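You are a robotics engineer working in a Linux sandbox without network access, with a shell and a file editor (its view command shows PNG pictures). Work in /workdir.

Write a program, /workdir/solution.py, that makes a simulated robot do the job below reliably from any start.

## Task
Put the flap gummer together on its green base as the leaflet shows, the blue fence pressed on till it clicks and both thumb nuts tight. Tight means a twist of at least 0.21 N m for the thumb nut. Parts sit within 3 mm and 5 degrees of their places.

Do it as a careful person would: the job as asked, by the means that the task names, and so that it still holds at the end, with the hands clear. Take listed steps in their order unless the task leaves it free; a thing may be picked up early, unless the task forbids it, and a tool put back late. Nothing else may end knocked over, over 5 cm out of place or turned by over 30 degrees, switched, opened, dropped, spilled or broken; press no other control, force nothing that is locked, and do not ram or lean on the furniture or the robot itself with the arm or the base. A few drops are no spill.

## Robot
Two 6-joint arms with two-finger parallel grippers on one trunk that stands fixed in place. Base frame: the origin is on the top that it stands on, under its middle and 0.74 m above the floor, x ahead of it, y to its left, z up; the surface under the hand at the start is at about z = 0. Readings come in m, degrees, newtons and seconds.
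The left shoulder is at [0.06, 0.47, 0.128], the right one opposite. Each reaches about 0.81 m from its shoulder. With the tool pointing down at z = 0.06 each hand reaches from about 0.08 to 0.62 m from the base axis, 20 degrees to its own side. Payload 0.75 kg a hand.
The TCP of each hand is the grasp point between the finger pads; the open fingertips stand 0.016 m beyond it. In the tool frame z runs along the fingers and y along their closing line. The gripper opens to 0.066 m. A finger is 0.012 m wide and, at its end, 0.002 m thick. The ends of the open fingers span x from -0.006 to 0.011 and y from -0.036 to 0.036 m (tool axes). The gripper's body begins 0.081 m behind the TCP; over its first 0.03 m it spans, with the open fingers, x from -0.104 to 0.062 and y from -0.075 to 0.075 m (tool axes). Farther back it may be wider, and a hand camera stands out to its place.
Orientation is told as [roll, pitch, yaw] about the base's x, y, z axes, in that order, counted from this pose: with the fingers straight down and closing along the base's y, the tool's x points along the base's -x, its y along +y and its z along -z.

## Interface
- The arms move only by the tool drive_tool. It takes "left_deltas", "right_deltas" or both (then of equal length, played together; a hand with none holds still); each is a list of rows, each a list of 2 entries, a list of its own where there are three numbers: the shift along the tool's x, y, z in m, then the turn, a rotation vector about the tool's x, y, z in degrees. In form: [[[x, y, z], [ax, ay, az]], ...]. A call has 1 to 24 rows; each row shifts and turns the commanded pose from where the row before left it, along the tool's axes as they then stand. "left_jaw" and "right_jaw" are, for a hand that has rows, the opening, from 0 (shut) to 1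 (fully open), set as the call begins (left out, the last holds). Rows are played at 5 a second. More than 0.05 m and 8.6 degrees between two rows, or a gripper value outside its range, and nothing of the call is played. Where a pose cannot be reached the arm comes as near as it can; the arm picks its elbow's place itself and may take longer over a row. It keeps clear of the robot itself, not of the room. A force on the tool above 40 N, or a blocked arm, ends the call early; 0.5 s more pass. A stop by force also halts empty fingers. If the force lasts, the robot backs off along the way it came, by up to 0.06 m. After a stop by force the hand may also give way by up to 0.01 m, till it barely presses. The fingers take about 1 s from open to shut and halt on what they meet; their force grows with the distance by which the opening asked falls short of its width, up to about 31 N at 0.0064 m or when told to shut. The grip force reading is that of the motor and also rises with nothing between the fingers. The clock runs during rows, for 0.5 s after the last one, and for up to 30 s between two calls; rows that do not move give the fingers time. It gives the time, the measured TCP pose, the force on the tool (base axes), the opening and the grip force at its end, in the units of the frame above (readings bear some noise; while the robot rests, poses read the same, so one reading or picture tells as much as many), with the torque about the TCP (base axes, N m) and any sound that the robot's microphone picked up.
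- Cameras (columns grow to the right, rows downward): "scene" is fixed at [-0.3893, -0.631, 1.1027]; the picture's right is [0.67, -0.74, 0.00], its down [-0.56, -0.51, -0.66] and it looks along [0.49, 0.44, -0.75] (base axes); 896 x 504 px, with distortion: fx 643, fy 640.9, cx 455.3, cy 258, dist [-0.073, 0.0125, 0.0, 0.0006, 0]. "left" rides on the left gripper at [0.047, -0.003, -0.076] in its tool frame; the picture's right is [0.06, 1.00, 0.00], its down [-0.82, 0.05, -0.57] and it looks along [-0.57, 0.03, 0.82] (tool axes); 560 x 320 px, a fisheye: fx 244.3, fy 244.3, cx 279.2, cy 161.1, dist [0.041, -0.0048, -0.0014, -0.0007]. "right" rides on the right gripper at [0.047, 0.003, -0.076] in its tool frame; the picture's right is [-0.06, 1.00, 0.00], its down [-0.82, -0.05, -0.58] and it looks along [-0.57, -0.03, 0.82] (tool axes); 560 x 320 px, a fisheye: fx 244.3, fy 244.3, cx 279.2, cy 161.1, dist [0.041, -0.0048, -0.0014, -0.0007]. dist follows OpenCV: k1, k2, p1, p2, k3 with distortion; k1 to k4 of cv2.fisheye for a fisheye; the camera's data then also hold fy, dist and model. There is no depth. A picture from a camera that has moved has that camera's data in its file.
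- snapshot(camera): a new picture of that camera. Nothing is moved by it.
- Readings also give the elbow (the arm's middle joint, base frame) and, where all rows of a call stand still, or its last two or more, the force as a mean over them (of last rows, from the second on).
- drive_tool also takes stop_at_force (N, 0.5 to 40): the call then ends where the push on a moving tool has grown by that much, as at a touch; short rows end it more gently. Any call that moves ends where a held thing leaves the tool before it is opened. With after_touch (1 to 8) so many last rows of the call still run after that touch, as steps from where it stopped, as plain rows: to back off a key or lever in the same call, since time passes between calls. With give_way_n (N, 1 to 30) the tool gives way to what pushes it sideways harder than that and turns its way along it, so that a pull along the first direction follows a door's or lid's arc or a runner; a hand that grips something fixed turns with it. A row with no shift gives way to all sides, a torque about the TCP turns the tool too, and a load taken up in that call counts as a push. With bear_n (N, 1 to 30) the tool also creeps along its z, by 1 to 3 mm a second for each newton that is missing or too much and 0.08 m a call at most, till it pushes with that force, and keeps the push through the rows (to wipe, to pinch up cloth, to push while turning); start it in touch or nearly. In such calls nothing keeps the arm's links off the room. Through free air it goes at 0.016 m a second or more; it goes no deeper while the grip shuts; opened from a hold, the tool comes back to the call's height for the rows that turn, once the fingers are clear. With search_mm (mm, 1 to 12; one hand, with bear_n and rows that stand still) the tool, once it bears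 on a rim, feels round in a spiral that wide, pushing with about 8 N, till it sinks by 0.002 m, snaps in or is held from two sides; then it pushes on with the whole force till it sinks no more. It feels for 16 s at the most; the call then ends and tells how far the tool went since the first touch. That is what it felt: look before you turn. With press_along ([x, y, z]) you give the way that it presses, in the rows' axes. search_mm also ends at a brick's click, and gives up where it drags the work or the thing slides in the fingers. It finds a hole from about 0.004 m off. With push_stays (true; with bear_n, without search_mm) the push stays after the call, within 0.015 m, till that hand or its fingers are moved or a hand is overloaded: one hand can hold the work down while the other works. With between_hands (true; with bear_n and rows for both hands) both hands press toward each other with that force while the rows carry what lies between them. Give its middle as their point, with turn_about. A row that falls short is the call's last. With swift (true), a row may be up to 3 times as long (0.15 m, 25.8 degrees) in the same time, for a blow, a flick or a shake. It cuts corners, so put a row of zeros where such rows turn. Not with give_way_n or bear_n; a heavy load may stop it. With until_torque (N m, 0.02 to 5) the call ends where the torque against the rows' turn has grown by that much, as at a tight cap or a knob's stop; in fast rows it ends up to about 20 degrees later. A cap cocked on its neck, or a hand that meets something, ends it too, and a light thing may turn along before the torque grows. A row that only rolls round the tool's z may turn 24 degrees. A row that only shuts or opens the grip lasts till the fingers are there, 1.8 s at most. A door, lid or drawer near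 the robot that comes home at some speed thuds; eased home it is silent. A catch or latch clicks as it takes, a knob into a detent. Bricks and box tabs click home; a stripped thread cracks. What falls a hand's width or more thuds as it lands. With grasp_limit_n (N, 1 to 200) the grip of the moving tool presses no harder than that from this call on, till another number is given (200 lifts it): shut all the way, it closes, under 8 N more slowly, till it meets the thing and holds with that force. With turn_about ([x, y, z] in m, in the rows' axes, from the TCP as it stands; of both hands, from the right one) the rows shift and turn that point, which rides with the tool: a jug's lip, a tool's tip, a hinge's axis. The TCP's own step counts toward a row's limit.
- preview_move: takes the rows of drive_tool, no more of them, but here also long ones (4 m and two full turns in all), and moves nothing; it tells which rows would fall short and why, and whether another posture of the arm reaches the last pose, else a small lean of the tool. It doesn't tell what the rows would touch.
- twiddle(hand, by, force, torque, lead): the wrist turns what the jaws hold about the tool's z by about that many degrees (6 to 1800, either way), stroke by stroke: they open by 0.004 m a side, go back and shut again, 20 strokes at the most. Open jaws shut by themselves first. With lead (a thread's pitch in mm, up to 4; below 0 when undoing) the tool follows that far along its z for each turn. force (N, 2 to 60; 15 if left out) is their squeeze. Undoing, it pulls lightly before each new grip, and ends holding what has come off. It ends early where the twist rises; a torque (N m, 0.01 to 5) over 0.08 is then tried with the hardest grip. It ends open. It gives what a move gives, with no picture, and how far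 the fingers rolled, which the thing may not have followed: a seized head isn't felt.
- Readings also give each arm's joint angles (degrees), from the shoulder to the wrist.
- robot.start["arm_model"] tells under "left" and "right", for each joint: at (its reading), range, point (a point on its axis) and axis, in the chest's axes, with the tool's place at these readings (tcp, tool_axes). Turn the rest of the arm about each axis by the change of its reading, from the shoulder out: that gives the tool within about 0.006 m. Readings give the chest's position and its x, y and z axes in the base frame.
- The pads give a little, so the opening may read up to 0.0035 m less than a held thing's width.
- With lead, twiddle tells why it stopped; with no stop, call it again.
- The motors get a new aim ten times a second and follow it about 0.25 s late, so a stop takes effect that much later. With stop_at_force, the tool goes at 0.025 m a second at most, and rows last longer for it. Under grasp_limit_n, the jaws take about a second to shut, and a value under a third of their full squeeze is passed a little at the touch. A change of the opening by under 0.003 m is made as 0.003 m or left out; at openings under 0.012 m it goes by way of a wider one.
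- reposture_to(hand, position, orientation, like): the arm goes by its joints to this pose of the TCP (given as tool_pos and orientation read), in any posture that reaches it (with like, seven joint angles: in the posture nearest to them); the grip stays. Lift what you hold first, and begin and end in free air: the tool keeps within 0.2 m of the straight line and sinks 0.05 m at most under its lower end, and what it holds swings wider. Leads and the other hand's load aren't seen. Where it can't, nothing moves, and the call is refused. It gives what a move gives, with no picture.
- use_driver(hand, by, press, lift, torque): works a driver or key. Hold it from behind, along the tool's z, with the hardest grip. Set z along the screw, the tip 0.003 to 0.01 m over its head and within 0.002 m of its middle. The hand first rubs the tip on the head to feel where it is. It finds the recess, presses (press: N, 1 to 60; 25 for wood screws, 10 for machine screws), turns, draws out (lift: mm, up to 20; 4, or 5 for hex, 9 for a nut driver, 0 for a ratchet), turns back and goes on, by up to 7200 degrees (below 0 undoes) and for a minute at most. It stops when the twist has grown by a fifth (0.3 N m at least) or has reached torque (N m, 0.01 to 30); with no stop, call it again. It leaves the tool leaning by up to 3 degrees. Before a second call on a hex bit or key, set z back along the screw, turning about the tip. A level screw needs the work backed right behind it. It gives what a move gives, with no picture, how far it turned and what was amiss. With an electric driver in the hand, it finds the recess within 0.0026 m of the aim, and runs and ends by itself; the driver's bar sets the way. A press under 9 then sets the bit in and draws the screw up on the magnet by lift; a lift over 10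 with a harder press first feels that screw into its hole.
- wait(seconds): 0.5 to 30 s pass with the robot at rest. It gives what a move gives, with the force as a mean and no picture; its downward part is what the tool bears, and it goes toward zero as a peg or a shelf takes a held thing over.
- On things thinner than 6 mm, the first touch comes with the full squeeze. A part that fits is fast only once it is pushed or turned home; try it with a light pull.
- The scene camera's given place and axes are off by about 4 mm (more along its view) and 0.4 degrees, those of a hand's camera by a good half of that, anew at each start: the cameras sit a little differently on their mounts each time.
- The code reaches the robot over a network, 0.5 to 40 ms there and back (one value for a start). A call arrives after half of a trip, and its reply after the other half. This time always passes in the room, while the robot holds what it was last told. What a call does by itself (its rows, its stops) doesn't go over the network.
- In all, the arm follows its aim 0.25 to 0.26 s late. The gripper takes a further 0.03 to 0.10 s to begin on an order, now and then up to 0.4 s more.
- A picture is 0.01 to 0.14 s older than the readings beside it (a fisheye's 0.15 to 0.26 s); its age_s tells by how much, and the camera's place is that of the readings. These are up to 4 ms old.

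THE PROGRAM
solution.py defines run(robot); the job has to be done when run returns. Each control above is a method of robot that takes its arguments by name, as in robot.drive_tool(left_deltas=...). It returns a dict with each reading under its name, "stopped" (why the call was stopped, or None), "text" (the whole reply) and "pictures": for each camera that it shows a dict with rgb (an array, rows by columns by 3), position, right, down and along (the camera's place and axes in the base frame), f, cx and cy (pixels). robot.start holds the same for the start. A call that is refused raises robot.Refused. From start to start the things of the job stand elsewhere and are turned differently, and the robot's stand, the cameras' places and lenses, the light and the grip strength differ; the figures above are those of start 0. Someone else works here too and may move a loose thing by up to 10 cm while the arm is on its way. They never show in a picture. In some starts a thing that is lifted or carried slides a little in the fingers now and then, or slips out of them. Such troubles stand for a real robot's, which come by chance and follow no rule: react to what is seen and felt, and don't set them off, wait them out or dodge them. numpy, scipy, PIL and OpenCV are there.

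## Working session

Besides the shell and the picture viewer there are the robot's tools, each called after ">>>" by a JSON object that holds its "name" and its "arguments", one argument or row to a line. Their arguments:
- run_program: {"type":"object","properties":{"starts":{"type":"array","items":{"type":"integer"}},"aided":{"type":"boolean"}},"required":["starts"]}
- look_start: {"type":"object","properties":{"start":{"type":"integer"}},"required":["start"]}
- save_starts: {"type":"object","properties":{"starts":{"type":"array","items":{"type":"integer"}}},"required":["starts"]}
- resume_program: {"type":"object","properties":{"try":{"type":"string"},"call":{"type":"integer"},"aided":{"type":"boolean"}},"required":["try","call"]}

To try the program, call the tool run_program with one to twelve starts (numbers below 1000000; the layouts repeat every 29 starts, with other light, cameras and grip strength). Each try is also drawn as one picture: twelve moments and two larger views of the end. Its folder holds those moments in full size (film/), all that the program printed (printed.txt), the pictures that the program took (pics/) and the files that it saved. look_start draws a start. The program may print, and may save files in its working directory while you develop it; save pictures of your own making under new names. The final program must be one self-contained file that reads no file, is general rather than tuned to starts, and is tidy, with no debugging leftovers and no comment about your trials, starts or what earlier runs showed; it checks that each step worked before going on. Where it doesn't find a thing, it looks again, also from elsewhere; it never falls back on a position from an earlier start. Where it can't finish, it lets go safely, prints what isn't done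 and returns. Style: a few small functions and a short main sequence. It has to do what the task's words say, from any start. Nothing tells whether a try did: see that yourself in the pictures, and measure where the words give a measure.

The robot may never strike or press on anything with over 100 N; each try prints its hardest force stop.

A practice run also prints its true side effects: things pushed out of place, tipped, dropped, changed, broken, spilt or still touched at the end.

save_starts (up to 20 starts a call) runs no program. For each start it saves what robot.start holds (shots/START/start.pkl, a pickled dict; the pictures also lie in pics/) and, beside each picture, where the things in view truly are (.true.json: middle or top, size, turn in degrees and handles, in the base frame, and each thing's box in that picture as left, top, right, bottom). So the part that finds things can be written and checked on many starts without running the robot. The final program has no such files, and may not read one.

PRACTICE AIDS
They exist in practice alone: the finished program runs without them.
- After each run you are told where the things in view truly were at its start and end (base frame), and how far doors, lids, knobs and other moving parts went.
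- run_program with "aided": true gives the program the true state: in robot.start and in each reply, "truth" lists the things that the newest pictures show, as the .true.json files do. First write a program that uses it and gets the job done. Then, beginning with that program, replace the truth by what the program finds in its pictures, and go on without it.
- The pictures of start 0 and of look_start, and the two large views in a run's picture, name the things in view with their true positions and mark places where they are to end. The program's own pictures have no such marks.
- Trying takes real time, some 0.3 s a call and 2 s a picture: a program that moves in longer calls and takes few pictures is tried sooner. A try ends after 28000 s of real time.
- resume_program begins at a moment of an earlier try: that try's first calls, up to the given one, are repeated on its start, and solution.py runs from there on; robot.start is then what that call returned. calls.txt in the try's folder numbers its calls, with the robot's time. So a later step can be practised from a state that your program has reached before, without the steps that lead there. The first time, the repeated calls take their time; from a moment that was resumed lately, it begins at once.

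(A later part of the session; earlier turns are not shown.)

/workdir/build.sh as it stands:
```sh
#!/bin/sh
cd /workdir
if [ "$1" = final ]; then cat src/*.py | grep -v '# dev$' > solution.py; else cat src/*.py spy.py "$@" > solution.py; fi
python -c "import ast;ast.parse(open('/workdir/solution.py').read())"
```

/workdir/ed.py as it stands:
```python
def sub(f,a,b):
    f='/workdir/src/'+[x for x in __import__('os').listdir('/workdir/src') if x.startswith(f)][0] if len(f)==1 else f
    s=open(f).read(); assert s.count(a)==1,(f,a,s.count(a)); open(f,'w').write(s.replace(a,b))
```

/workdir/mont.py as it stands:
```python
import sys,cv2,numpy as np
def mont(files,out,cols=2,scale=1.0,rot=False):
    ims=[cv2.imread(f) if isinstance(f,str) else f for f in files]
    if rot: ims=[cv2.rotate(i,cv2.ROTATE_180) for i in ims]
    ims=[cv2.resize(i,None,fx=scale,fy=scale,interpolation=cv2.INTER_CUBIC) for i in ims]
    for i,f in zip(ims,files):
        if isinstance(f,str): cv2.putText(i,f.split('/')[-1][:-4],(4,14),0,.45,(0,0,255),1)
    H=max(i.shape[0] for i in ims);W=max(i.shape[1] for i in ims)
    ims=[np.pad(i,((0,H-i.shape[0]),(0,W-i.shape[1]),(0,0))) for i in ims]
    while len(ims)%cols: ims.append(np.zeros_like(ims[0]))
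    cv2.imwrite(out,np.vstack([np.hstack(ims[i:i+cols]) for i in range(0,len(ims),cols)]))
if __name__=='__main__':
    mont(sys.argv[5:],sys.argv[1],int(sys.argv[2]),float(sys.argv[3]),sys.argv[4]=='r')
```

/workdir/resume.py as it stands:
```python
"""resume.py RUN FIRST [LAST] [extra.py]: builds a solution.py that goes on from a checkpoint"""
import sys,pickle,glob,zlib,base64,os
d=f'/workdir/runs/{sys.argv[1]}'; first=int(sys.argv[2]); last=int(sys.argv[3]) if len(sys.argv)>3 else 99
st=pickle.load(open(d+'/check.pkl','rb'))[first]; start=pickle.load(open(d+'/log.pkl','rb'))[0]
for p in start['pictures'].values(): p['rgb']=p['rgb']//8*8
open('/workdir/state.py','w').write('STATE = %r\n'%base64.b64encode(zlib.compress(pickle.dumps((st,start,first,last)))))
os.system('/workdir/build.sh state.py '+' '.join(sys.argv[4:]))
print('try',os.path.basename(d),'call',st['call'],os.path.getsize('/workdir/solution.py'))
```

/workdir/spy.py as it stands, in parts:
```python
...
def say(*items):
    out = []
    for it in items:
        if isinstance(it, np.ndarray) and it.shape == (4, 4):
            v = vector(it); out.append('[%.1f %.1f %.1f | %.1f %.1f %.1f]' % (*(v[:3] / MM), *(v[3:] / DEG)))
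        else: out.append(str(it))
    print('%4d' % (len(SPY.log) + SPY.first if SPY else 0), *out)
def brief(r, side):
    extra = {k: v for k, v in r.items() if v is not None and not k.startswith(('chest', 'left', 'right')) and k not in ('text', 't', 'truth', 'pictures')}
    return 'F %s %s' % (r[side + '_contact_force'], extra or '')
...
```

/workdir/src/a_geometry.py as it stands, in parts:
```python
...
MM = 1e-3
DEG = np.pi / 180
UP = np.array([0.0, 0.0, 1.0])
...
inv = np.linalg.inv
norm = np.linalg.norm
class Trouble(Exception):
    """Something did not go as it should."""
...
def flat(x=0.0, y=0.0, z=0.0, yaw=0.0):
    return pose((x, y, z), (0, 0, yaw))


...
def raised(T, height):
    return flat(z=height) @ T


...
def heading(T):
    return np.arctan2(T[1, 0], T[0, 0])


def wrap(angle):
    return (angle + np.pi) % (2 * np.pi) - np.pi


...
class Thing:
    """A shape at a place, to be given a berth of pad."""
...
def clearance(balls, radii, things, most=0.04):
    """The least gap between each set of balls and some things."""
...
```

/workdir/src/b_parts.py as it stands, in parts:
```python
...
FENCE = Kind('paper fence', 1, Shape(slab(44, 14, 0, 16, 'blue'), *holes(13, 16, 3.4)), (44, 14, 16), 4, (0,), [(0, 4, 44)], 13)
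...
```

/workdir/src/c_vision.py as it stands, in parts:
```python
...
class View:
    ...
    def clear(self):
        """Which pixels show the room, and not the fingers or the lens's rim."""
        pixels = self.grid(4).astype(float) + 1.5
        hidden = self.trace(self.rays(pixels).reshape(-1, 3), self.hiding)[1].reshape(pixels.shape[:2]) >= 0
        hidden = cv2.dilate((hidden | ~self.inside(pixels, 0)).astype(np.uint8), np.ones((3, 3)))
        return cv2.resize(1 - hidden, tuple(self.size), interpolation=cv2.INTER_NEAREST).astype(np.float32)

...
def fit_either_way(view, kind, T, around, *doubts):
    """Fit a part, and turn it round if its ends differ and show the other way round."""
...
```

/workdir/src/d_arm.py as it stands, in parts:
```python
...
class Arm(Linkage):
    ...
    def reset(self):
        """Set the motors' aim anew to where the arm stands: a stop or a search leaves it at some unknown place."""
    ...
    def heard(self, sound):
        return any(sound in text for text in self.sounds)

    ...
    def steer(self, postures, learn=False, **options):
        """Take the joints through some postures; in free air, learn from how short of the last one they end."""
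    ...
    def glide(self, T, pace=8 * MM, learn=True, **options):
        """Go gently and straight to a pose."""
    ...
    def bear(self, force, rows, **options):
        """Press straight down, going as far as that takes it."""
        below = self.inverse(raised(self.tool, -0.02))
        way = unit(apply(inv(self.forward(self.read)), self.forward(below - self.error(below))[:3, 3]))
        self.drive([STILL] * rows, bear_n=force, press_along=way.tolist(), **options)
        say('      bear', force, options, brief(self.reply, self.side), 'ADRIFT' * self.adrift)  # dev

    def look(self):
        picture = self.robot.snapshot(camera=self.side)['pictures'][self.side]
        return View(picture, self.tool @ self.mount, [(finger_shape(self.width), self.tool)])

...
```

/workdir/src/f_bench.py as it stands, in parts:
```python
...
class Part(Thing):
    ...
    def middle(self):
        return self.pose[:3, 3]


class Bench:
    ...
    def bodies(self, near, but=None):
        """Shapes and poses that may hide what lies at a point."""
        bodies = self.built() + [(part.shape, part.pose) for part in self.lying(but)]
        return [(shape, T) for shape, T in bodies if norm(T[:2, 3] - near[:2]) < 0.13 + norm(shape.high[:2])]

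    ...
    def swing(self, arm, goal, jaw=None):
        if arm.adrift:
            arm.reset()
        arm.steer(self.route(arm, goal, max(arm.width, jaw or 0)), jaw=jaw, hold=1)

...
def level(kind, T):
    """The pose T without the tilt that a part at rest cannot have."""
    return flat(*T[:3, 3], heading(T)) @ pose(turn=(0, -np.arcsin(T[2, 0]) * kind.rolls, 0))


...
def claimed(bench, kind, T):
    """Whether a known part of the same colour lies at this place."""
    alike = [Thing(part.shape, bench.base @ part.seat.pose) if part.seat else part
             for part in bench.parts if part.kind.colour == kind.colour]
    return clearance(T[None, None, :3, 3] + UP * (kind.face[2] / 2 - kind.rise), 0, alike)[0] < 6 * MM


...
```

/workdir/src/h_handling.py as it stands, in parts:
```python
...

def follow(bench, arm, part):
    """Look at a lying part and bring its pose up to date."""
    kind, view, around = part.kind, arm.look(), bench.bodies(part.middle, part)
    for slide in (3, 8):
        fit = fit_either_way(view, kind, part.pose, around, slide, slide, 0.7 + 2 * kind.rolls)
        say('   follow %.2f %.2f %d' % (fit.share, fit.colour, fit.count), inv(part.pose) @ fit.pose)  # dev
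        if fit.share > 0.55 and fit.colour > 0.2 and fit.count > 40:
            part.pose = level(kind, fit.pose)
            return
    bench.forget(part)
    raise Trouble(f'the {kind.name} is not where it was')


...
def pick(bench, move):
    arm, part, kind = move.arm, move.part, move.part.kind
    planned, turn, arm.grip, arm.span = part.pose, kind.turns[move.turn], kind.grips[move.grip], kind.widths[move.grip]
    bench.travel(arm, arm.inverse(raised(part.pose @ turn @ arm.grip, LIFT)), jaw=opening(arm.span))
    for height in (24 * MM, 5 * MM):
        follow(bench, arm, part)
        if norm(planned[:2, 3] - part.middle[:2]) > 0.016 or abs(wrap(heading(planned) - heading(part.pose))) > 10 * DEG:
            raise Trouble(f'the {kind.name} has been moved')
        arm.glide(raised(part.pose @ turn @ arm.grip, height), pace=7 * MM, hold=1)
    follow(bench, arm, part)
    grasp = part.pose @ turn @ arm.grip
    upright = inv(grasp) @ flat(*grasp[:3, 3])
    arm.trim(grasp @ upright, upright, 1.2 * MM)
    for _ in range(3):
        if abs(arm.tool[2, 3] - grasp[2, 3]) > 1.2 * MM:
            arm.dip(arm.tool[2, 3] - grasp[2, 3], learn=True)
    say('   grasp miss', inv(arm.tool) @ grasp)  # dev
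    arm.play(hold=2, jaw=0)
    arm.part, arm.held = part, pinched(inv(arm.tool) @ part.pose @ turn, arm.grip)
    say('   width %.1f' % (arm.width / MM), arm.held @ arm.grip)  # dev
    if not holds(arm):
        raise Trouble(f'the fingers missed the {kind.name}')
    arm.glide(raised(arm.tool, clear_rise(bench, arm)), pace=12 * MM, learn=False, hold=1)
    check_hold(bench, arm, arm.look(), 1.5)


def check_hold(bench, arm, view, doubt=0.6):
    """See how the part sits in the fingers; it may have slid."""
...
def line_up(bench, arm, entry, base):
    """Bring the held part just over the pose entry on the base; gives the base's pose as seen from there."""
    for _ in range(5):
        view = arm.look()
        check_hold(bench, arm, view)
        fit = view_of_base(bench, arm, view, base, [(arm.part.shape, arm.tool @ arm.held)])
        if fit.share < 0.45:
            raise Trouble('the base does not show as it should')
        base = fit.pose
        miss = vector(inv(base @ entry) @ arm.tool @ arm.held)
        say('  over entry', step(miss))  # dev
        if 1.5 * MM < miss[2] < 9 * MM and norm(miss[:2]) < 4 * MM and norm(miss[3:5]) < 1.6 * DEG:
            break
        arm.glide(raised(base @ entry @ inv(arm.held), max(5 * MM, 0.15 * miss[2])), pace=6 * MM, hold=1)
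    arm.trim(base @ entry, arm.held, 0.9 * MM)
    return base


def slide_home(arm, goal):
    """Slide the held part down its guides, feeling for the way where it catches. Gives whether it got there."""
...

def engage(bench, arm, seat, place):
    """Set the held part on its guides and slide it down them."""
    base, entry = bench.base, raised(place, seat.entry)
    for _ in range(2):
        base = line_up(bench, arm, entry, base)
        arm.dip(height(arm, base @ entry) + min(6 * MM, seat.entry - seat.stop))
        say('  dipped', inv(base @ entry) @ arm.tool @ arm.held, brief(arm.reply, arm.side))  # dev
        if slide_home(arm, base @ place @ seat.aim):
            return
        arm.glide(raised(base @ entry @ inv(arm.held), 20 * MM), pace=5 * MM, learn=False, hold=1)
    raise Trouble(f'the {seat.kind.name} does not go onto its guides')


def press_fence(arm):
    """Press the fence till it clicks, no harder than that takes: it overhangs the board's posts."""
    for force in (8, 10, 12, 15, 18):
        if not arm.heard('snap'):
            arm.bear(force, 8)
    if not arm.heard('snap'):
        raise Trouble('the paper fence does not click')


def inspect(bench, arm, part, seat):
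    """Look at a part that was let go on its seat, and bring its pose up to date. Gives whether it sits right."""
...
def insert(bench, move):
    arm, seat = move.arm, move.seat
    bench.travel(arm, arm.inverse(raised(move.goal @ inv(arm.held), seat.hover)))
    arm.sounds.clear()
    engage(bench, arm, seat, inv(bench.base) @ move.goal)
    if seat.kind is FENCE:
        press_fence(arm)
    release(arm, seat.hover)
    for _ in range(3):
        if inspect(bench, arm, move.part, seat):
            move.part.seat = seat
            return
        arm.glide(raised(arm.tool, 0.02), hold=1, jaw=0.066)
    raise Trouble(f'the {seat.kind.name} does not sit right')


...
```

```bash
cd /workdir && for r in runs/01[6-9]_* runs/02[0-2]_* runs/023_start18 runs/023_start10; do echo == $r; awk '/MOVE paper fence.*seat/{f=1;next} /MOVE/{f=0} f' $r/printed.txt | grep "dipped\|lowered\|caught\|snap\|click" | cut -c1-110 | head -22 | awk '{printf "%s\n",$0}' | sed 's/  */ /g' ; done 2>/dev/null | head -150
```

```text
== runs/016_start0
== runs/016_start1
== runs/016_start12
 374 dipped [0.4 1.1 -1.1 | -0.1 -0.4 0.1] F [0.5, 0.9, 1.2] 
 379 dipped [-0.0 0.3 -3.4 | -0.7 -0.1 -0.0] F [0.3, -2.0, 0.7] 
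 380 lowered -2 [1.0 0.9 -1.5 | 0.1 -0.3 -0.0] F [2.8, 11.7, 0.2] 
 383 !! drive_tool F [-0.7, 2.3, 11.1] {'heard': 'snap'}
 383 bear 10 {} F [-0.7, 2.3, 11.1] {'heard': 'snap'}
== runs/016_start19
== runs/016_start22
 488 dipped [-0.4 0.7 -4.8 | 1.6 1.1 -0.1] F [0.2, 2.5, 0.8] 
 489 lowered -3 [0.2 -0.3 -2.5 | 0.2 0.1 -0.2] F [2.6, -2.4, -0.1] 
 492 !! drive_tool F [-1.1, 3.4, 11.8] {'heard': 'snap'}
 492 bear 10 {} F [-1.1, 3.4, 11.8] {'heard': 'snap'}
== runs/016_start6
== runs/017_start1
 314 dipped [-1.0 0.5 -5.3 | 0.8 0.7 0.2] F [-0.3, 0.9, 1.0] 
 315 lowered -1 [0.1 0.4 -1.1 | -0.1 0.1 -0.1] F [2.2, -5.0, -0.7] 
 316 lowered -4 [0.2 0.2 -1.6 | -0.2 -0.2 -0.1] F [0.1, 0.9, 7.3] 
 317 !! drive_tool F [0.8, 1.1, 10.1] {'heard': 'snap'}
 317 bear 8 {} F [0.8, 1.1, 10.1] {'heard': 'snap'}
== runs/017_start12
== runs/017_start22
 371 dipped [-0.7 0.4 -5.3 | 1.1 0.9 -0.1] F [-0.1, 0.6, 1.7] 
 372 lowered -1 [1.2 -0.2 0.9 | 0.1 -0.2 0.4] F [2.2, -4.3, -0.2] 
 373 lowered -4 [0.6 0.2 -2.3 | 0.1 -0.1 0.4] F [-0.8, 2.2, 4.6] 
 374 lowered -6 [1.0 -0.2 -2.6 | -0.0 -0.1 -0.2] F [-1.6, 2.3, 10.2] 
 375 !! drive_tool F [-1.5, 2.9, 11.8] {'heard': 'snap'}
 375 bear 8 {} F [-1.5, 2.9, 11.8] {'heard': 'snap'}
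== runs/017_start6
 285 dipped [-0.8 0.6 -4.7 | 0.9 1.1 0.0] F [-0.1, 0.7, 1.4] 
 286 lowered -1 [-0.9 0.0 -0.8 | -0.0 -0.1 0.1] F [2.7, -5.0, -0.8] 
 287 lowered -4 [-0.6 -0.5 -1.5 | -0.3 0.1 0.1] F [-0.5, -1.2, 5.7] 
 288 lowered -6 [0.2 -0.7 -1.8 | -0.4 -0.0 -0.1] F [-0.6, 0.8, 9.1] 
 289 !! drive_tool F [-1.1, 2.2, 11.4] {'heard': 'snap'}
 289 bear 8 {} F [-1.1, 2.2, 11.4] {'heard': 'snap'}
== runs/018_start22
== runs/019_start22
== runs/020_start11
 306 dipped [-0.1 -0.1 -5.4 | 1.0 1.5 0.0] F [-0.9, 2.1, 0.4] 
 307 lowered -1 [1.0 -0.4 -0.2 | 0.0 0.1 0.0] F [3.5, -4.3, 0.1] 
 308 lowered -4 [0.5 0.5 -2.8 | -0.1 -0.0 -0.0] F [1.3, -1.3, 6.5] 
 309 !! drive_tool F [1.4, -0.3, 11.3] {'heard': 'snap'}
 309 lowered -6 [0.6 0.2 -3.5 | -0.2 -0.1 -0.0] F [1.4, -0.3, 11.3] {'heard': 'snap'}
== runs/020_start13
 271 dipped [-1.0 0.9 -6.3 | 1.5 0.5 0.0] F [-1.2, 2.4, 0.8] 
 272 lowered -2 [-0.8 -0.1 -2.3 | 0.1 -0.1 -0.3] F [1.7, -5.1, -0.9] 
 273 lowered -4 [-0.2 -0.3 -2.9 | -0.2 0.0 0.0] F [0.9, -0.5, 4.3] 
 274 lowered -7 [0.3 -0.7 -3.2 | -0.3 -0.1 0.1] F [1.0, 0.7, 7.8] 
 275 !! drive_tool F [-0.6, 1.5, 11.2] {'heard': 'snap'}
 275 bear 8 {} F [-0.6, 1.5, 11.2] {'heard': 'snap'}
== runs/020_start14
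 323 dipped [-0.8 1.0 -7.1 | 1.1 1.1 -0.3] F [-0.5, 3.8, -0.2] 
 324 lowered -3 [-0.6 -0.7 -1.6 | -0.2 0.4 -0.1] F [2.0, -6.0, -0.4] 
 325 lowered -5 [-0.2 -0.8 -3.0 | -0.4 -0.3 0.0] F [0.0, -0.5, 9.3] 
 326 !! drive_tool F [-0.7, 1.2, 8.6] {'heard': 'snap'}
 326 bear 8 {} F [-0.7, 1.2, 8.6] {'heard': 'snap'}
== runs/020_start2
== runs/020_start5
 306 dipped [0.6 0.7 -4.6 | 1.0 0.8 0.2] F [-0.3, 2.7, 0.7] 
 307 lowered -1 [0.3 -0.2 -0.7 | -0.1 -0.0 -0.4] F [2.7, -5.4, 0.1] 
 308 lowered -4 [-0.8 0.3 -2.7 | -0.1 0.1 0.2] F [0.3, 1.0, 3.4] 
 309 lowered -6 [-0.6 0.1 -3.1 | -0.2 -0.0 -0.2] F [-0.1, 0.2, 7.2] 
 310 !! drive_tool F [0.9, -0.7, 9.8] {'heard': 'snap'}
 310 bear 8 {} F [0.9, -0.7, 9.8] {'heard': 'snap'}
== runs/020_start7
 333 dipped [-0.5 0.2 -6.2 | 0.6 1.6 0.0] F [-2.8, 3.1, -1.1] 
 334 lowered -2 [0.6 -0.2 -1.4 | 0.1 0.1 0.1] F [2.8, -5.1, 0.1] 
 335 !! drive_tool F [2.0, -1.8, 4.0] {'heard': 'snap'}
 335 lowered -4 [0.6 0.3 -2.8 | -0.1 -0.0 -0.1] F [2.0, -1.8, 4.0] {'heard': 'snap'}
 336 lowered -7 [0.6 0.1 -2.8 | -0.2 -0.1 0.0] F [2.2, -0.9, 10.9] 
== runs/020_start8
== runs/020_start9
 325 dipped [-0.0 1.3 -5.7 | 1.0 0.1 0.2] F [-1.7, 1.6, 0.4] 
 326 lowered -1 [0.0 -0.5 -0.3 | -0.0 -0.0 -0.0] F [2.1, -4.5, -0.5] 
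 327 lowered -4 [0.1 -0.4 -2.2 | -0.3 -0.1 -0.1] F [-0.6, -0.6, 5.5] 
 328 lowered -6 [0.1 -0.3 -2.6 | -0.2 -0.0 -0.1] F [-1.3, 4.3, 7.5] 
 329 !! drive_tool F [0.2, 1.4, 8.7] {'heard': 'snap'}
 329 bear 8 {} F [0.2, 1.4, 8.7] {'heard': 'snap'}
== runs/021_start0
== runs/022_start11
== runs/023_start18
 268 dipped [-0.5 0.5 -2.2 | -0.1 -1.2 0.0] F [1.0, 2.9, 1.7] 
 269 lowered -1 [-0.2 0.8 0.9 | 0.2 -0.1 -0.0] F [-0.9, 1.0, 1.4] 
 270 lowered -4 [-0.0 0.8 -1.5 | 0.2 -0.1 0.1] F [0.2, 1.9, 1.7] 
 271 lowered -6 [0.1 1.3 -2.4 | 0.3 -0.1 0.1] F [0.2, 4.0, 5.6] 
 272 lowered -8 [0.1 1.8 -3.2 | 0.5 -0.0 -0.0] F [0.8, 4.8, 11.0] 
the paper fence does not click
 288 lowered -1 [0.3 0.3 -1.2 | -0.0 -0.1 0.0] F [0.1, 0.9, 2.1] 
 289 lowered -4 [0.7 0.2 -2.2 | -0.0 -0.2 0.0] F [0.1, 0.8, 6.4] 
 311 dipped [-0.3 0.4 -0.3 | -0.9 0.4 -0.2] F [-1.9, -6.3, 3.9] 
 312 lowered -1 [-0.5 1.7 5.7 | 0.9 -0.1 0.2] F [2.7, 9.7, 3.4] 
 313 lowered -4 [-0.5 3.5 4.1 | 1.3 -0.1 -0.1] F [-2.1, -2.6, 7.3] 
 315 caught 0 [0.2 0.3 -2.0 | -0.2 -0.1 -0.3] F [-2.1, -7.3, 1.0] 
 316 lowered -5 [0.3 0.9 -1.9 | -0.0 -0.0 -0.2] F [1.4, 8.6, 1.8] 
 317 lowered -7 [0.3 0.9 -2.0 | 0.2 -0.0 -0.2] F [2.9, 7.3, 3.7] 
 318 !! drive_tool F [1.8, 3.0, 13.7] {'heard': 'snap'}
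 318 lowered -10 [0.6 0.5 -3.6 | 0.6 -0.1 0.0] F [1.8, 3.0, 13.7] {'heard': 'snap'}
== runs/023_start10
 266 dipped [-0.2 0.2 -5.4 | 1.4 0.2 0.3] F [0.1, 2.1, 0.8] 
 267 lowered -1 [-0.4 -0.3 -1.4 | 0.3 -0.2 -0.1] F [1.4, -4.3, -0.6] 
 268 lowered -4 [-0.2 -0.0 -2.5 | 0.0 -0.1 -0.2] F [-0.7, -0.3, 7.8] 
 269 !! drive_tool F [-1.5, 2.1, 7.8] {'heard': 'snap'}
```

```bash
cd /workdir && python - <<'E'
from ed import sub
sub('f','''        if arm.adrift:
            arm.reset()
        arm.steer(self.route''','''        arm.reset()
        arm.steer(self.route''')
sub('h','''def follow(bench, arm, part):
    """Look at a lying part and bring its pose up to date."""
    kind, view, around = part.kind, arm.look(), bench.bodies(part.middle, part)
    for slide in (3, 8):
        fit = fit_either_way(view, kind, part.pose, around, slide, slide, 0.7 + 2 * kind.rolls)
        say('   follow %.2f %.2f %d' % (fit.share, fit.colour, fit.count), inv(part.pose) @ fit.pose)  # dev
        if fit.share > 0.55 and fit.colour > 0.2 and fit.count > 40:
            part.pose = level(kind, fit.pose)
            return
''','''def follow(bench, arm, part, planned, fitter):
    """Look at a lying part and bring its pose up to date. A poor fit will do if it only bears out the last one."""
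    kind, view, around = part.kind, arm.look(), bench.bodies(part.middle, part)
    for slide in (3, 8):
        fit = fitter(view, kind, part.pose, around, slide, slide, 0.7 + 2 * kind.rolls)
        say('   follow %.2f %.2f %d' % (fit.share, fit.colour, fit.count), inv(part.pose) @ fit.pose)  # dev
        if fit.share > (0.35 if alike(part.pose, fit.pose, 3, 4) else 0.55) and fit.colour > 0.2 and fit.count > 40:
            part.pose = level(kind, fit.pose)
            if alike(planned, part.pose, 16, 10):
                return
            raise Trouble(f'the {kind.name} has been moved')
''')
sub('h','''    for height in (24 * MM, 5 * MM):
        follow(bench, arm, part)
        if norm(planned[:2, 3] - part.middle[:2]) > 0.016 or abs(wrap(heading(planned) - heading(part.pose))) > 10 * DEG:
            raise Trouble(f'the {kind.name} has been moved')
        arm.glide(raised(part.pose @ turn @ arm.grip, height), pace=7 * MM, hold=1)
    follow(bench, arm, part)
''','''    follow(bench, arm, part, planned, fit_either_way)
    for height in (24 * MM, 5 * MM):
        arm.glide(raised(part.pose @ turn @ arm.grip, height), pace=7 * MM, hold=1)
        follow(bench, arm, part, planned, fit_part)
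''')
sub('a','''def wrap(angle):
    return (angle + np.pi) % (2 * np.pi) - np.pi
''','''def alike(A, B, shift, turn):
    """Whether two poses agree, as seen from above, to so many mm and degrees."""
    return norm(A[:2, 3] - B[:2, 3]) < shift * MM and np.cos(heading(A) - heading(B)) > np.cos(turn * DEG)
''')
sub('f','''    alike = [Thing(part.shape, bench.base @ part.seat.pose) if part.seat else part
             for part in bench.parts if part.kind.colour == kind.colour]
    return clearance(T[None, None, :3, 3] + UP * (kind.face[2] / 2 - kind.rise), 0, alike)[0] < 6 * MM''','''    known = [Thing(part.shape, bench.base @ part.seat.pose) if part.seat else part
             for part in bench.parts if part.kind.colour == kind.colour]
    return clearance(T[None, None, :3, 3] + UP * (kind.face[2] / 2 - kind.rise), 0, known)[0] < 6 * MM''')
sub('h','''    for _ in range(5):
        view = arm.look()
        check_hold(bench, arm, view)
''','''    above = 5 * MM
    for _ in range(5):
        view = arm.look()
        check_hold(bench, arm, view)
''')
sub('h','''        arm.glide(raised(base @ entry @ inv(arm.held), max(5 * MM, 0.15 * miss[2])), pace=6 * MM, hold=1)
''','''        above += 3 * MM * (miss[2] < 1.5 * MM)
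        arm.glide(raised(base @ entry @ inv(arm.held), max(above, 0.15 * miss[2])), pace=6 * MM, hold=1)
''')
sub('h','''def engage(bench, arm, seat, place):
    """Set the held part on its guides and slide it down them."""
    base, entry = bench.base, raised(place, seat.entry)
    for _ in range(2):
''','''def click_home(arm, goal):
    """Push the fence down its pins till it clicks, and toward the board's middle, lest that tip. Gives whether it did."""
    arm.sounds.clear()
    for depth in np.arange(0, 17, 2.5) * MM:
        on_pins = height(arm, goal) < 3.5 * MM
        arm.glide(goal @ flat(0, -(3 * MM + 0.6 * depth) * on_pins, -depth) @ inv(arm.held), pace=0.03, learn=False, hold=1)
        miss = (inv(goal) @ arm.tool @ arm.held)[:3, 3]
        say('   pushed %.0f' % (depth / MM), inv(goal) @ arm.tool @ arm.held, brief(arm.reply, arm.side))  # dev
        if arm.heard('snap') or arm.push > (18 if miss[2] < 3.5 * MM else 6) or abs(miss[1]) > 4 * MM:
            break
    return arm.heard('snap')


def engage(bench, arm, seat, place):
    """Set the held part on its guides and slide it down them."""
    base, entry = bench.base, raised(place, seat.entry)
    for _ in range(3):
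''')
sub('h','''        if slide_home(arm, base @ place @ seat.aim):''','''        if (click_home if seat.kind is FENCE else slide_home)(arm, base @ place @ seat.aim):''')
sub('h','''def press_fence(arm):
    """Press the fence till it clicks, no harder than that takes: it overhangs the board's posts."""
    for force in (8, 10, 12, 15, 18):
        if not arm.heard('snap'):
            arm.bear(force, 8)
    if not arm.heard('snap'):
        raise Trouble('the paper fence does not click')


''','')
sub('h','''    arm.sounds.clear()
    engage(bench, arm, seat, inv(bench.base) @ move.goal)
    if seat.kind is FENCE:
        press_fence(arm)
''','''    engage(bench, arm, seat, inv(bench.base) @ move.goal)
''')
E
grep -n "wrap(" src/*.py *.py | cut -c1-120; cat simplan.py why.py t1.py
```

```text
lag2.py:15:        rows.append((run[-2:]+h[0],q,wrap(c-q)/DEG,tau,r[h+'_contact_force'][2]))
solution.py:65:def wrap(angle):
solution.py:1410:        if norm(planned[:2, 3] - part.middle[:2]) > 0.016 or abs(wrap(heading(planned) - heading(part.p
waytest2.py:18:            d=wrap(heading(T)-tr[0]['yaw']*DEG+np.pi*(k is FEED))
from dev import *
ALL=pickle.load(open('alltruth.pkl','rb'))
FOUND=pickle.load(open('found.pkl','rb'))
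def truth_bench(s):
    b=Bench(Fake(start(s))); 
    g=spot(b.scene,BASE,np.array([.3,0]),.4)
    b.base=flat(*g[0][1][:2,3]) if g else flat(.26,.1)
    if s in FOUND:
        base,arms=calibrated(s); b.base=base
        for l in survey_log(s): b.room.chart(replay(arms[l['h']],l))
    for t in ALL[s]:
        k=KN[t['name']]; T=true_pose(t)
        if not k.rolls: T[2,3]=0
        b.parts.append(Part(k,T))
    if s in FOUND:
        for name,T in FOUND[s]:
            k=KN[name]
            if k.rolls or name=='feed board':
                b.parts=[p for p in b.parts if p.kind is not k]
            if missing(b,k) and not claimed(b,k,T): b.parts.append(Part(k,T))
    b.headroom=.035; b.room.erase([Thing(BASE.shape,b.base),*b.parts])
    return b
survey_log=survey
def describe(m):
    k=m.part.kind; G=k.turns[m.turn]@k.grips[m.grip]; lean=np.arccos(-G[2,2])/DEG
    return f"{k.name[-5:] if not k.rolls else k.name[:3]}/{m.arm.side[0]}{'' if m.seat else '*'}" + (f"({m.score:.0f},{lean:.0f}°,w{k.widths[m.grip]*1e3:.0f})" if m.score<-8 or lean>15 else '')
if __name__=='__main__':
  for s in map(int,sys.argv[1:]):
    t0=time.time(); b=truth_bench(s); out=[]
    for seat in LEAFLET:
        if not b.loose(seat.kind):
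            p=Part(seat.kind,np.eye(4)); p.seat=seat; b.parts.append(p); out.append('?'); continue
        for k in range(8):
            m=next_move(b,seat)
            if not m.part:
                p=b.loose(seat.kind)[0]; out.append(f'FAIL[{seat.kind.name} {(p.middle*1e3).round()} {heading(p.pose)/DEG:.0f}]'); p.seat=seat; break
            out.append(describe(m))
            if m.seat: m.part.seat=seat; break
            m.part.pose=m.goal
        else: out.append('LOOP'); b.loose(seat.kind)[0].seat=seat
    print(s,f'{time.time()-t0:.0f}s',' '.join(out),flush=True)
"""why.py RUN step: why planning is hard"""
import sys,pickle
exec(open('/workdir/solution.py').read())
class R: Refused=Exception
def load(run,k):
    start,log=pickle.load(open(f'/workdir/runs/{run}/log.pkl','rb')); st=pickle.load(open(f'/workdir/runs/{run}/check.pkl','rb'))[k]
    r=R(); r.start=[x[2] for x in log[:st['call']] if x[0]=='drive_tool'][-1]
    return restore(r,st,start),start
def chart(b,name='v/a.png'):
    im=np.dstack([b.room.bare*120+60]*3).astype(np.uint8)
    for t,c in [(t,(0,0,255)) for t in b.room.things]+[(Thing(BASE.shape,b.base),(0,200,0))]+[(p,(255,150,0)) for p in b.lying()]:
        m=clearance((b.room.cells+0.015*UP)[:,:,None],0,[t])<0.004
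        im[m]=(im[m]*.4+np.array(c)*.6)
    im=cv2.resize(im.transpose(1,0,2)[::-1,::-1],None,fx=3,fy=3,interpolation=cv2.INTER_NEAREST); cv2.imwrite(name,im)
if __name__=='__main__':
    b,start=load(sys.argv[1],int(sys.argv[2])); seat=STEPS[int(sys.argv[2])][1]
    print('corner',b.room.corner,'sheets',[(t.pose[:2,3].round(3),round(heading(t.pose)/DEG)) for t in b.room.things[len(b.room.robot)+1:]])
    for part in b.loose(seat.kind):
        say(part.kind.name,part.pose)
        things=b.obstacles(part)
        for arm in b.arms:
            f=lambda th:(picking(arm,part.kind,part.pose[None],th)+part.kind.merit).max()
            print(arm.side,(arm.offsets/DEG).round(1),'all %.1f none %.1f'%(f(things),f(things[:1])))
            if np.isfinite(f(things[:1])):
              for i,t in enumerate(things[1:]):
                s=f([things[0],t])
                if s<f(things[:1])-1: print('   blocked by',i,getattr(getattr(t,'kind',None),'name',None),t.pose[:3,3].round(3),'%.1f'%s)
    chart(b)
exec(open('why.py').read().split("if __name__")[0])
b,start=load('023_start3',4); part=b.loose(FEED)[0]; arm=b.arms[0]; things=b.obstacles(part)
print(start['arm_model']['left']['range'])
sc=picking(arm,FEED,part.pose[None],things[:1])[0,0]+FEED.merit
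for g in np.argsort(-sc)[:6]:
    if np.isfinite(sc[g]):
        q=arm.inverse(part.pose@FEED.grips[g]); say('%.1f'%sc[g],FEED.grips[g]@DOWN,(q/DEG).round(),(arm.clearance(q[None],0.066,[things[8]])/MM).round(), arm.joints(q)[0].round(3))
```

```bash
cd /workdir && echo "def wrap(a): return (a+np.pi)%(2*np.pi)-np.pi" >> dev.py && python resume.py 023_start15 15
```

```text
try 023_start15 call 722 722633
```

>>> {"name": "resume_program", "arguments": {
  "try": "023_start15",
  "call": 722,
  "aided": true
}}

```text
start 15: the program ran to its end; ended at 1449 s after 188 calls; force stops 0; side effects: none; picture: runs/024_start15/film.png
truly, at the start (base frame, m): paste pan middle [0.432, 0.346, 0.011], turned 6.0 degrees; bearing block middle [0.129, 0.091, 0.018], turned 14.0 degrees; bearing block middle [0.422, -0.149, 0.018], turned -54.0 degrees; bearing block middle [0.423, -0.025, 0.018], turned -58.0 degrees; bearing block middle [0.188, 0.128, 0.018], turned 177.0 degrees; gumming roller middle [0.588, 0.404, 0.019], turned -74.0 degrees; rubber roller middle [0.443, 0.193, 0.018], turned -150.0 degrees; feed board middle [0.466, 0.476, 0.01], turned -114.0 degrees; delivery board middle [0.45, 0.617, 0.005], turned 14.0 degrees; bearing cap middle [0.346, -0.092, 0.008], turned 117.0 degrees; bearing cap middle [0.108, -0.132, 0.008], turned -155.0 degrees; tie bar middle [0.467, 0.154, 0.005], turned 54.0 degrees; paper fence middle [0.494, -0.037, 0.008], turned 120.0 degrees; thumb nut middle [0.499, -0.136, 0.008], turned -118.0 degrees; thumb nut middle [0.369, -0.216, 0.008], turned 120.0 degrees; roller rest middle [0.282, 0.385, 0.018], turned -90.0 degrees
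truly, at the end (base frame, m): paste pan middle [0.312, 0.099, 0.023], turned 90.0 degrees; bearing block middle [0.311, 0.028, 0.067], turned 90.0 degrees; bearing block middle [0.311, 0.172, 0.067], turned -91.0 degrees; bearing block middle [0.312, 0.028, 0.03], turned -90.0 degrees; bearing block middle [0.312, 0.172, 0.03], turned -90.0 degrees; gumming roller middle [0.312, 0.091, 0.044], turned -90.0 degrees; rubber roller middle [0.312, 0.1, 0.08], turned 90.0 degrees; feed board middle [0.252, 0.1, 0.062], turned -90.0 degrees; delivery board middle [0.372, 0.1, 0.057], turned 90.0 degrees; bearing cap middle [0.312, 0.172, 0.093], turned -90.0 degrees; bearing cap middle [0.312, 0.028, 0.093], turned 90.0 degrees; tie bar middle [0.331, 0.1, 0.106], turned 90.0 degrees; paper fence middle [0.252, 0.158, 0.07], turned 90.0 degrees; thumb nut middle [0.331, 0.172, 0.118], turned -156.0 degrees; thumb nut middle [0.331, 0.028, 0.118], turned 88.0 degrees; roller rest middle [0.282, 0.385, 0.018], turned -90.0 degrees
m [-0.9 1.8 6.9 | -0.7 -0.8 0.0]
 875 !! drive_tool F [0.8, 0.5, 0.3] {'stopped': 'stopped in row 19 (left hand): the torque grew by the amount asked; the commanded pose is now the measured one', 'stopped in row 19 (left hand)': 'the torque grew by the amount asked; the commanded pose is now the measured one'}
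 876   stroke 94.0 -0.01 0.0294 True
 877    opened [0.1 0.0 0.0 | -0.0 0.1 0.3] 0.1
 882 MOVE tighten nut left score 0 turn
 887    base 0.79 578 [0.2 0.0 -1.2 | -0.0 -0.2 -0.3]
 887    nut 0.85 [0.4 0.0 0.1 | 0.0 0.0 -0.0] aim [1.4 0.3 28.3 | 0.3 0.6 0.0]
 889    base 0.72 494 [0.9 0.0 -1.7 | 0.1 -0.4 -0.2]
 889    nut 0.78 [0.4 0.2 0.1 | 0.0 0.1 -0.0] aim [-1.3 -2.1 21.4 | -0.1 -0.1 0.0]
 891    base 0.73 479 [0.8 0.5 -1.7 | 0.2 -0.3 -0.1]
 891    nut 0.72 [0.2 -0.1 0.4 | 0.0 0.1 -0.0] aim [-0.1 -1.3 -0.5 | 0.1 -0.0 -0.0]
 902   twists [0.22 0.32 0.26 0.26 0.28 0.14 0.1  0.26 0.34 0.44] idle 0.05 w 0.0294  21.8
 903    opened [-0.0 0.4 2.0 | -0.1 0.0 1.1] 0.1
                                                                                                                                                                                                                                                                                                                                                                                                                                                                                                                                                                                                                                                                                                                                                                                                                                                                                                                                                                                                                                                                                                                                                                                                                                                                                                                                                                                                                                                                                                                                                            cpu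 15 calls 188
```

```bash
cd /workdir && grep -v "base 0" runs/024_start15/printed.txt | cut -c1-170 | head -120; ls runs/024_start15
```

```text
 724 MOVE tighten nut left score 0 turn
 729    nut 0.82 [0.1 0.1 7.5 | -0.0 0.0 0.0] aim [1.6 1.0 23.8 | -0.1 -0.2 0.0]
 731    nut 0.72 [0.2 -0.3 7.7 | 0.0 -0.0 0.0] aim [0.8 -0.8 16.9 | -0.0 -0.1 0.0]
 733    nut 0.79 [0.2 0.1 7.4 | -0.1 0.0 0.0] aim [0.2 -0.6 0.3 | -0.1 -0.1 0.0]
 739   twists [ 0.02  0.03 -0.02 -0.02  0.01] idle 0.07 w 0.0294  21.8
 740   stroke 139.0 0.09 0.0294 False
 743    nut 0.73 [0.3 -0.1 6.9 | -0.1 0.1 0.0] aim [0.2 -1.4 -1.9 | 0.2 0.3 0.0]
 746   stroke 139.0 0.09 0.0301 False
 749    nut 0.75 [0.1 0.2 5.3 | -0.0 0.0 -0.0] aim [-1.4 1.1 5.4 | -0.4 -0.8 0.0]
 752   stroke 140.0 0.08 0.0301 False
 755    nut 0.78 [0.4 0.1 4.9 | -0.1 0.0 0.0] aim [-0.6 -1.9 -1.9 | 0.4 0.4 0.0]
 758   stroke 140.0 0.08 0.0294 False
 761    nut 0.79 [0.2 0.1 3.5 | -0.0 0.0 -0.0] aim [1.9 -0.8 0.7 | -0.0 0.0 -0.0]
 764   stroke 139.0 0.08 0.0294 False
 767    nut 0.78 [0.2 0.3 2.3 | -0.1 0.0 0.0] aim [-3.4 -0.1 -0.2 | 0.1 -0.1 -0.0]
 770   stroke 140.0 0.04 0.0301 False
 773    nut 0.74 [0.2 -0.2 1.7 | -0.0 0.1 -0.0] aim [2.4 -0.2 0.6 | -0.2 0.0 -0.0]
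 776   stroke 140.0 0.11 0.0301 False
 779    nut 0.78 [0.3 0.3 0.3 | 0.0 0.1 0.0] aim [-1.9 -0.4 0.2 | 0.2 0.1 0.0]
 782 !! drive_tool F [1.6, -0.1, 1.3] {'stopped': 'stopped in row 19 (left hand): the torque grew by the amount asked; the commanded pose is now the measured one', 'stopp
 783   stroke 88.0 0.16 0.0294 True
 784    opened [0.1 -0.1 0.1 | -0.0 -0.0 0.3] 0.0
 789 MOVE tighten nut left score 0 turn
 794    nut 0.78 [0.1 -0.5 1.0 | 0.0 0.0 -0.0] aim [0.7 -0.3 26.8 | 0.2 0.5 0.0]
 796    nut 0.73 [0.1 -0.1 0.0 | 0.0 0.0 -0.0] aim [-0.5 0.0 18.3 | 0.1 -0.1 -0.0]
 798    nut 0.77 [0.2 0.1 -0.5 | -0.0 0.0 0.0] aim [-0.9 0.3 -1.0 | 0.2 0.1 0.0]
 805   twists [0.2  0.19 0.11 0.09 0.31 0.37] idle 0.05 w 0.0294  22.6
 806    opened [0.4 -0.3 0.2 | 0.1 0.0 0.6] 0.0
 810 MOVE tighten nut left score 0 turn
 815    nut 0.85 [0.4 0.3 6.8 | 0.0 0.0 0.0] aim [-1.8 -0.6 26.3 | 0.0 0.0 0.0]
 817    nut 0.86 [0.4 0.2 7.3 | -0.0 0.1 0.0] aim [0.7 0.1 19.7 | 0.0 -0.0 -0.0]
 819    nut 0.85 [0.4 0.3 7.6 | -0.1 0.1 0.0] aim [-0.1 0.9 2.7 | -0.1 0.1 -0.0]
 826   twists [0.   0.04 0.06 0.03 0.  ] idle 0.04 w 0.0297  22.5
 827   stroke 140.0 0.04 0.0294 False
 830    nut 0.82 [0.4 0.2 7.9 | -0.0 0.1 -0.0] aim [-0.1 -3.2 1.6 | 0.0 -0.2 -0.0]
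 833   stroke 140.0 0.08 0.0301 False
 836    nut 0.82 [0.4 0.4 6.6 | -0.1 0.1 0.0] aim [-1.4 2.0 0.8 | -0.1 0.2 -0.0]
 839   stroke 140.0 0.08 0.0301 False
 842    nut 0.77 [0.4 0.3 6.0 | -0.0 0.1 0.0] aim [-0.1 -1.5 1.1 | 0.0 -0.2 -0.0]
 845   stroke 139.0 0.06 0.0294 False
 848    nut 0.76 [0.3 0.1 5.1 | -0.0 0.1 -0.0] aim [0.5 1.7 1.4 | -0.3 -0.0 0.0]
 851   stroke 140.0 0.09 0.0301 False
 854    nut 0.81 [0.3 0.3 3.9 | -0.1 0.1 0.0] aim [-1.1 -0.8 -2.8 | 0.2 0.1 0.0]
 857   stroke 140.0 0.1 0.0301 False
 860    nut 0.81 [0.3 0.2 2.9 | -0.0 0.1 -0.0] aim [-0.9 2.2 6.6 | -0.6 -0.7 0.0]
 863   stroke 139.0 0.08 0.0294 False
 866    nut 0.72 [0.3 0.3 1.8 | -0.1 0.1 -0.0] aim [-1.1 -1.3 -4.4 | 0.2 0.3 0.0]
 869   stroke 139.0 0.08 0.0294 False
 872    nut 0.76 [0.3 0.0 1.2 | 0.0 0.1 -0.0] aim [-0.9 1.8 6.9 | -0.7 -0.8 0.0]
 875 !! drive_tool F [0.8, 0.5, 0.3] {'stopped': 'stopped in row 19 (left hand): the torque grew by the amount asked; the commanded pose is now the measured one', 'stoppe
 876   stroke 94.0 -0.01 0.0294 True
 877    opened [0.1 0.0 0.0 | -0.0 0.1 0.3] 0.1
 882 MOVE tighten nut left score 0 turn
 887    nut 0.85 [0.4 0.0 0.1 | 0.0 0.0 -0.0] aim [1.4 0.3 28.3 | 0.3 0.6 0.0]
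 889    nut 0.78 [0.4 0.2 0.1 | 0.0 0.1 -0.0] aim [-1.3 -2.1 21.4 | -0.1 -0.1 0.0]
 891    nut 0.72 [0.2 -0.1 0.4 | 0.0 0.1 -0.0] aim [-0.1 -1.3 -0.5 | 0.1 -0.0 -0.0]
 902   twists [0.22 0.32 0.26 0.26 0.28 0.14 0.1  0.26 0.34 0.44] idle 0.05 w 0.0294  21.8
 903    opened [-0.0 0.4 2.0 | -0.1 0.0 1.1] 0.1
                                                                                                                                                                          
calls.txt
check.pkl
film
film.png
fits.pkl
log.pkl
pics
printed.txt
solution.py
```

```bash
cd /workdir && ./build.sh && (nohup python simplan.py $(seq 0 28) > simplan.out 2>&1 &)
```

```text
(no output)
```

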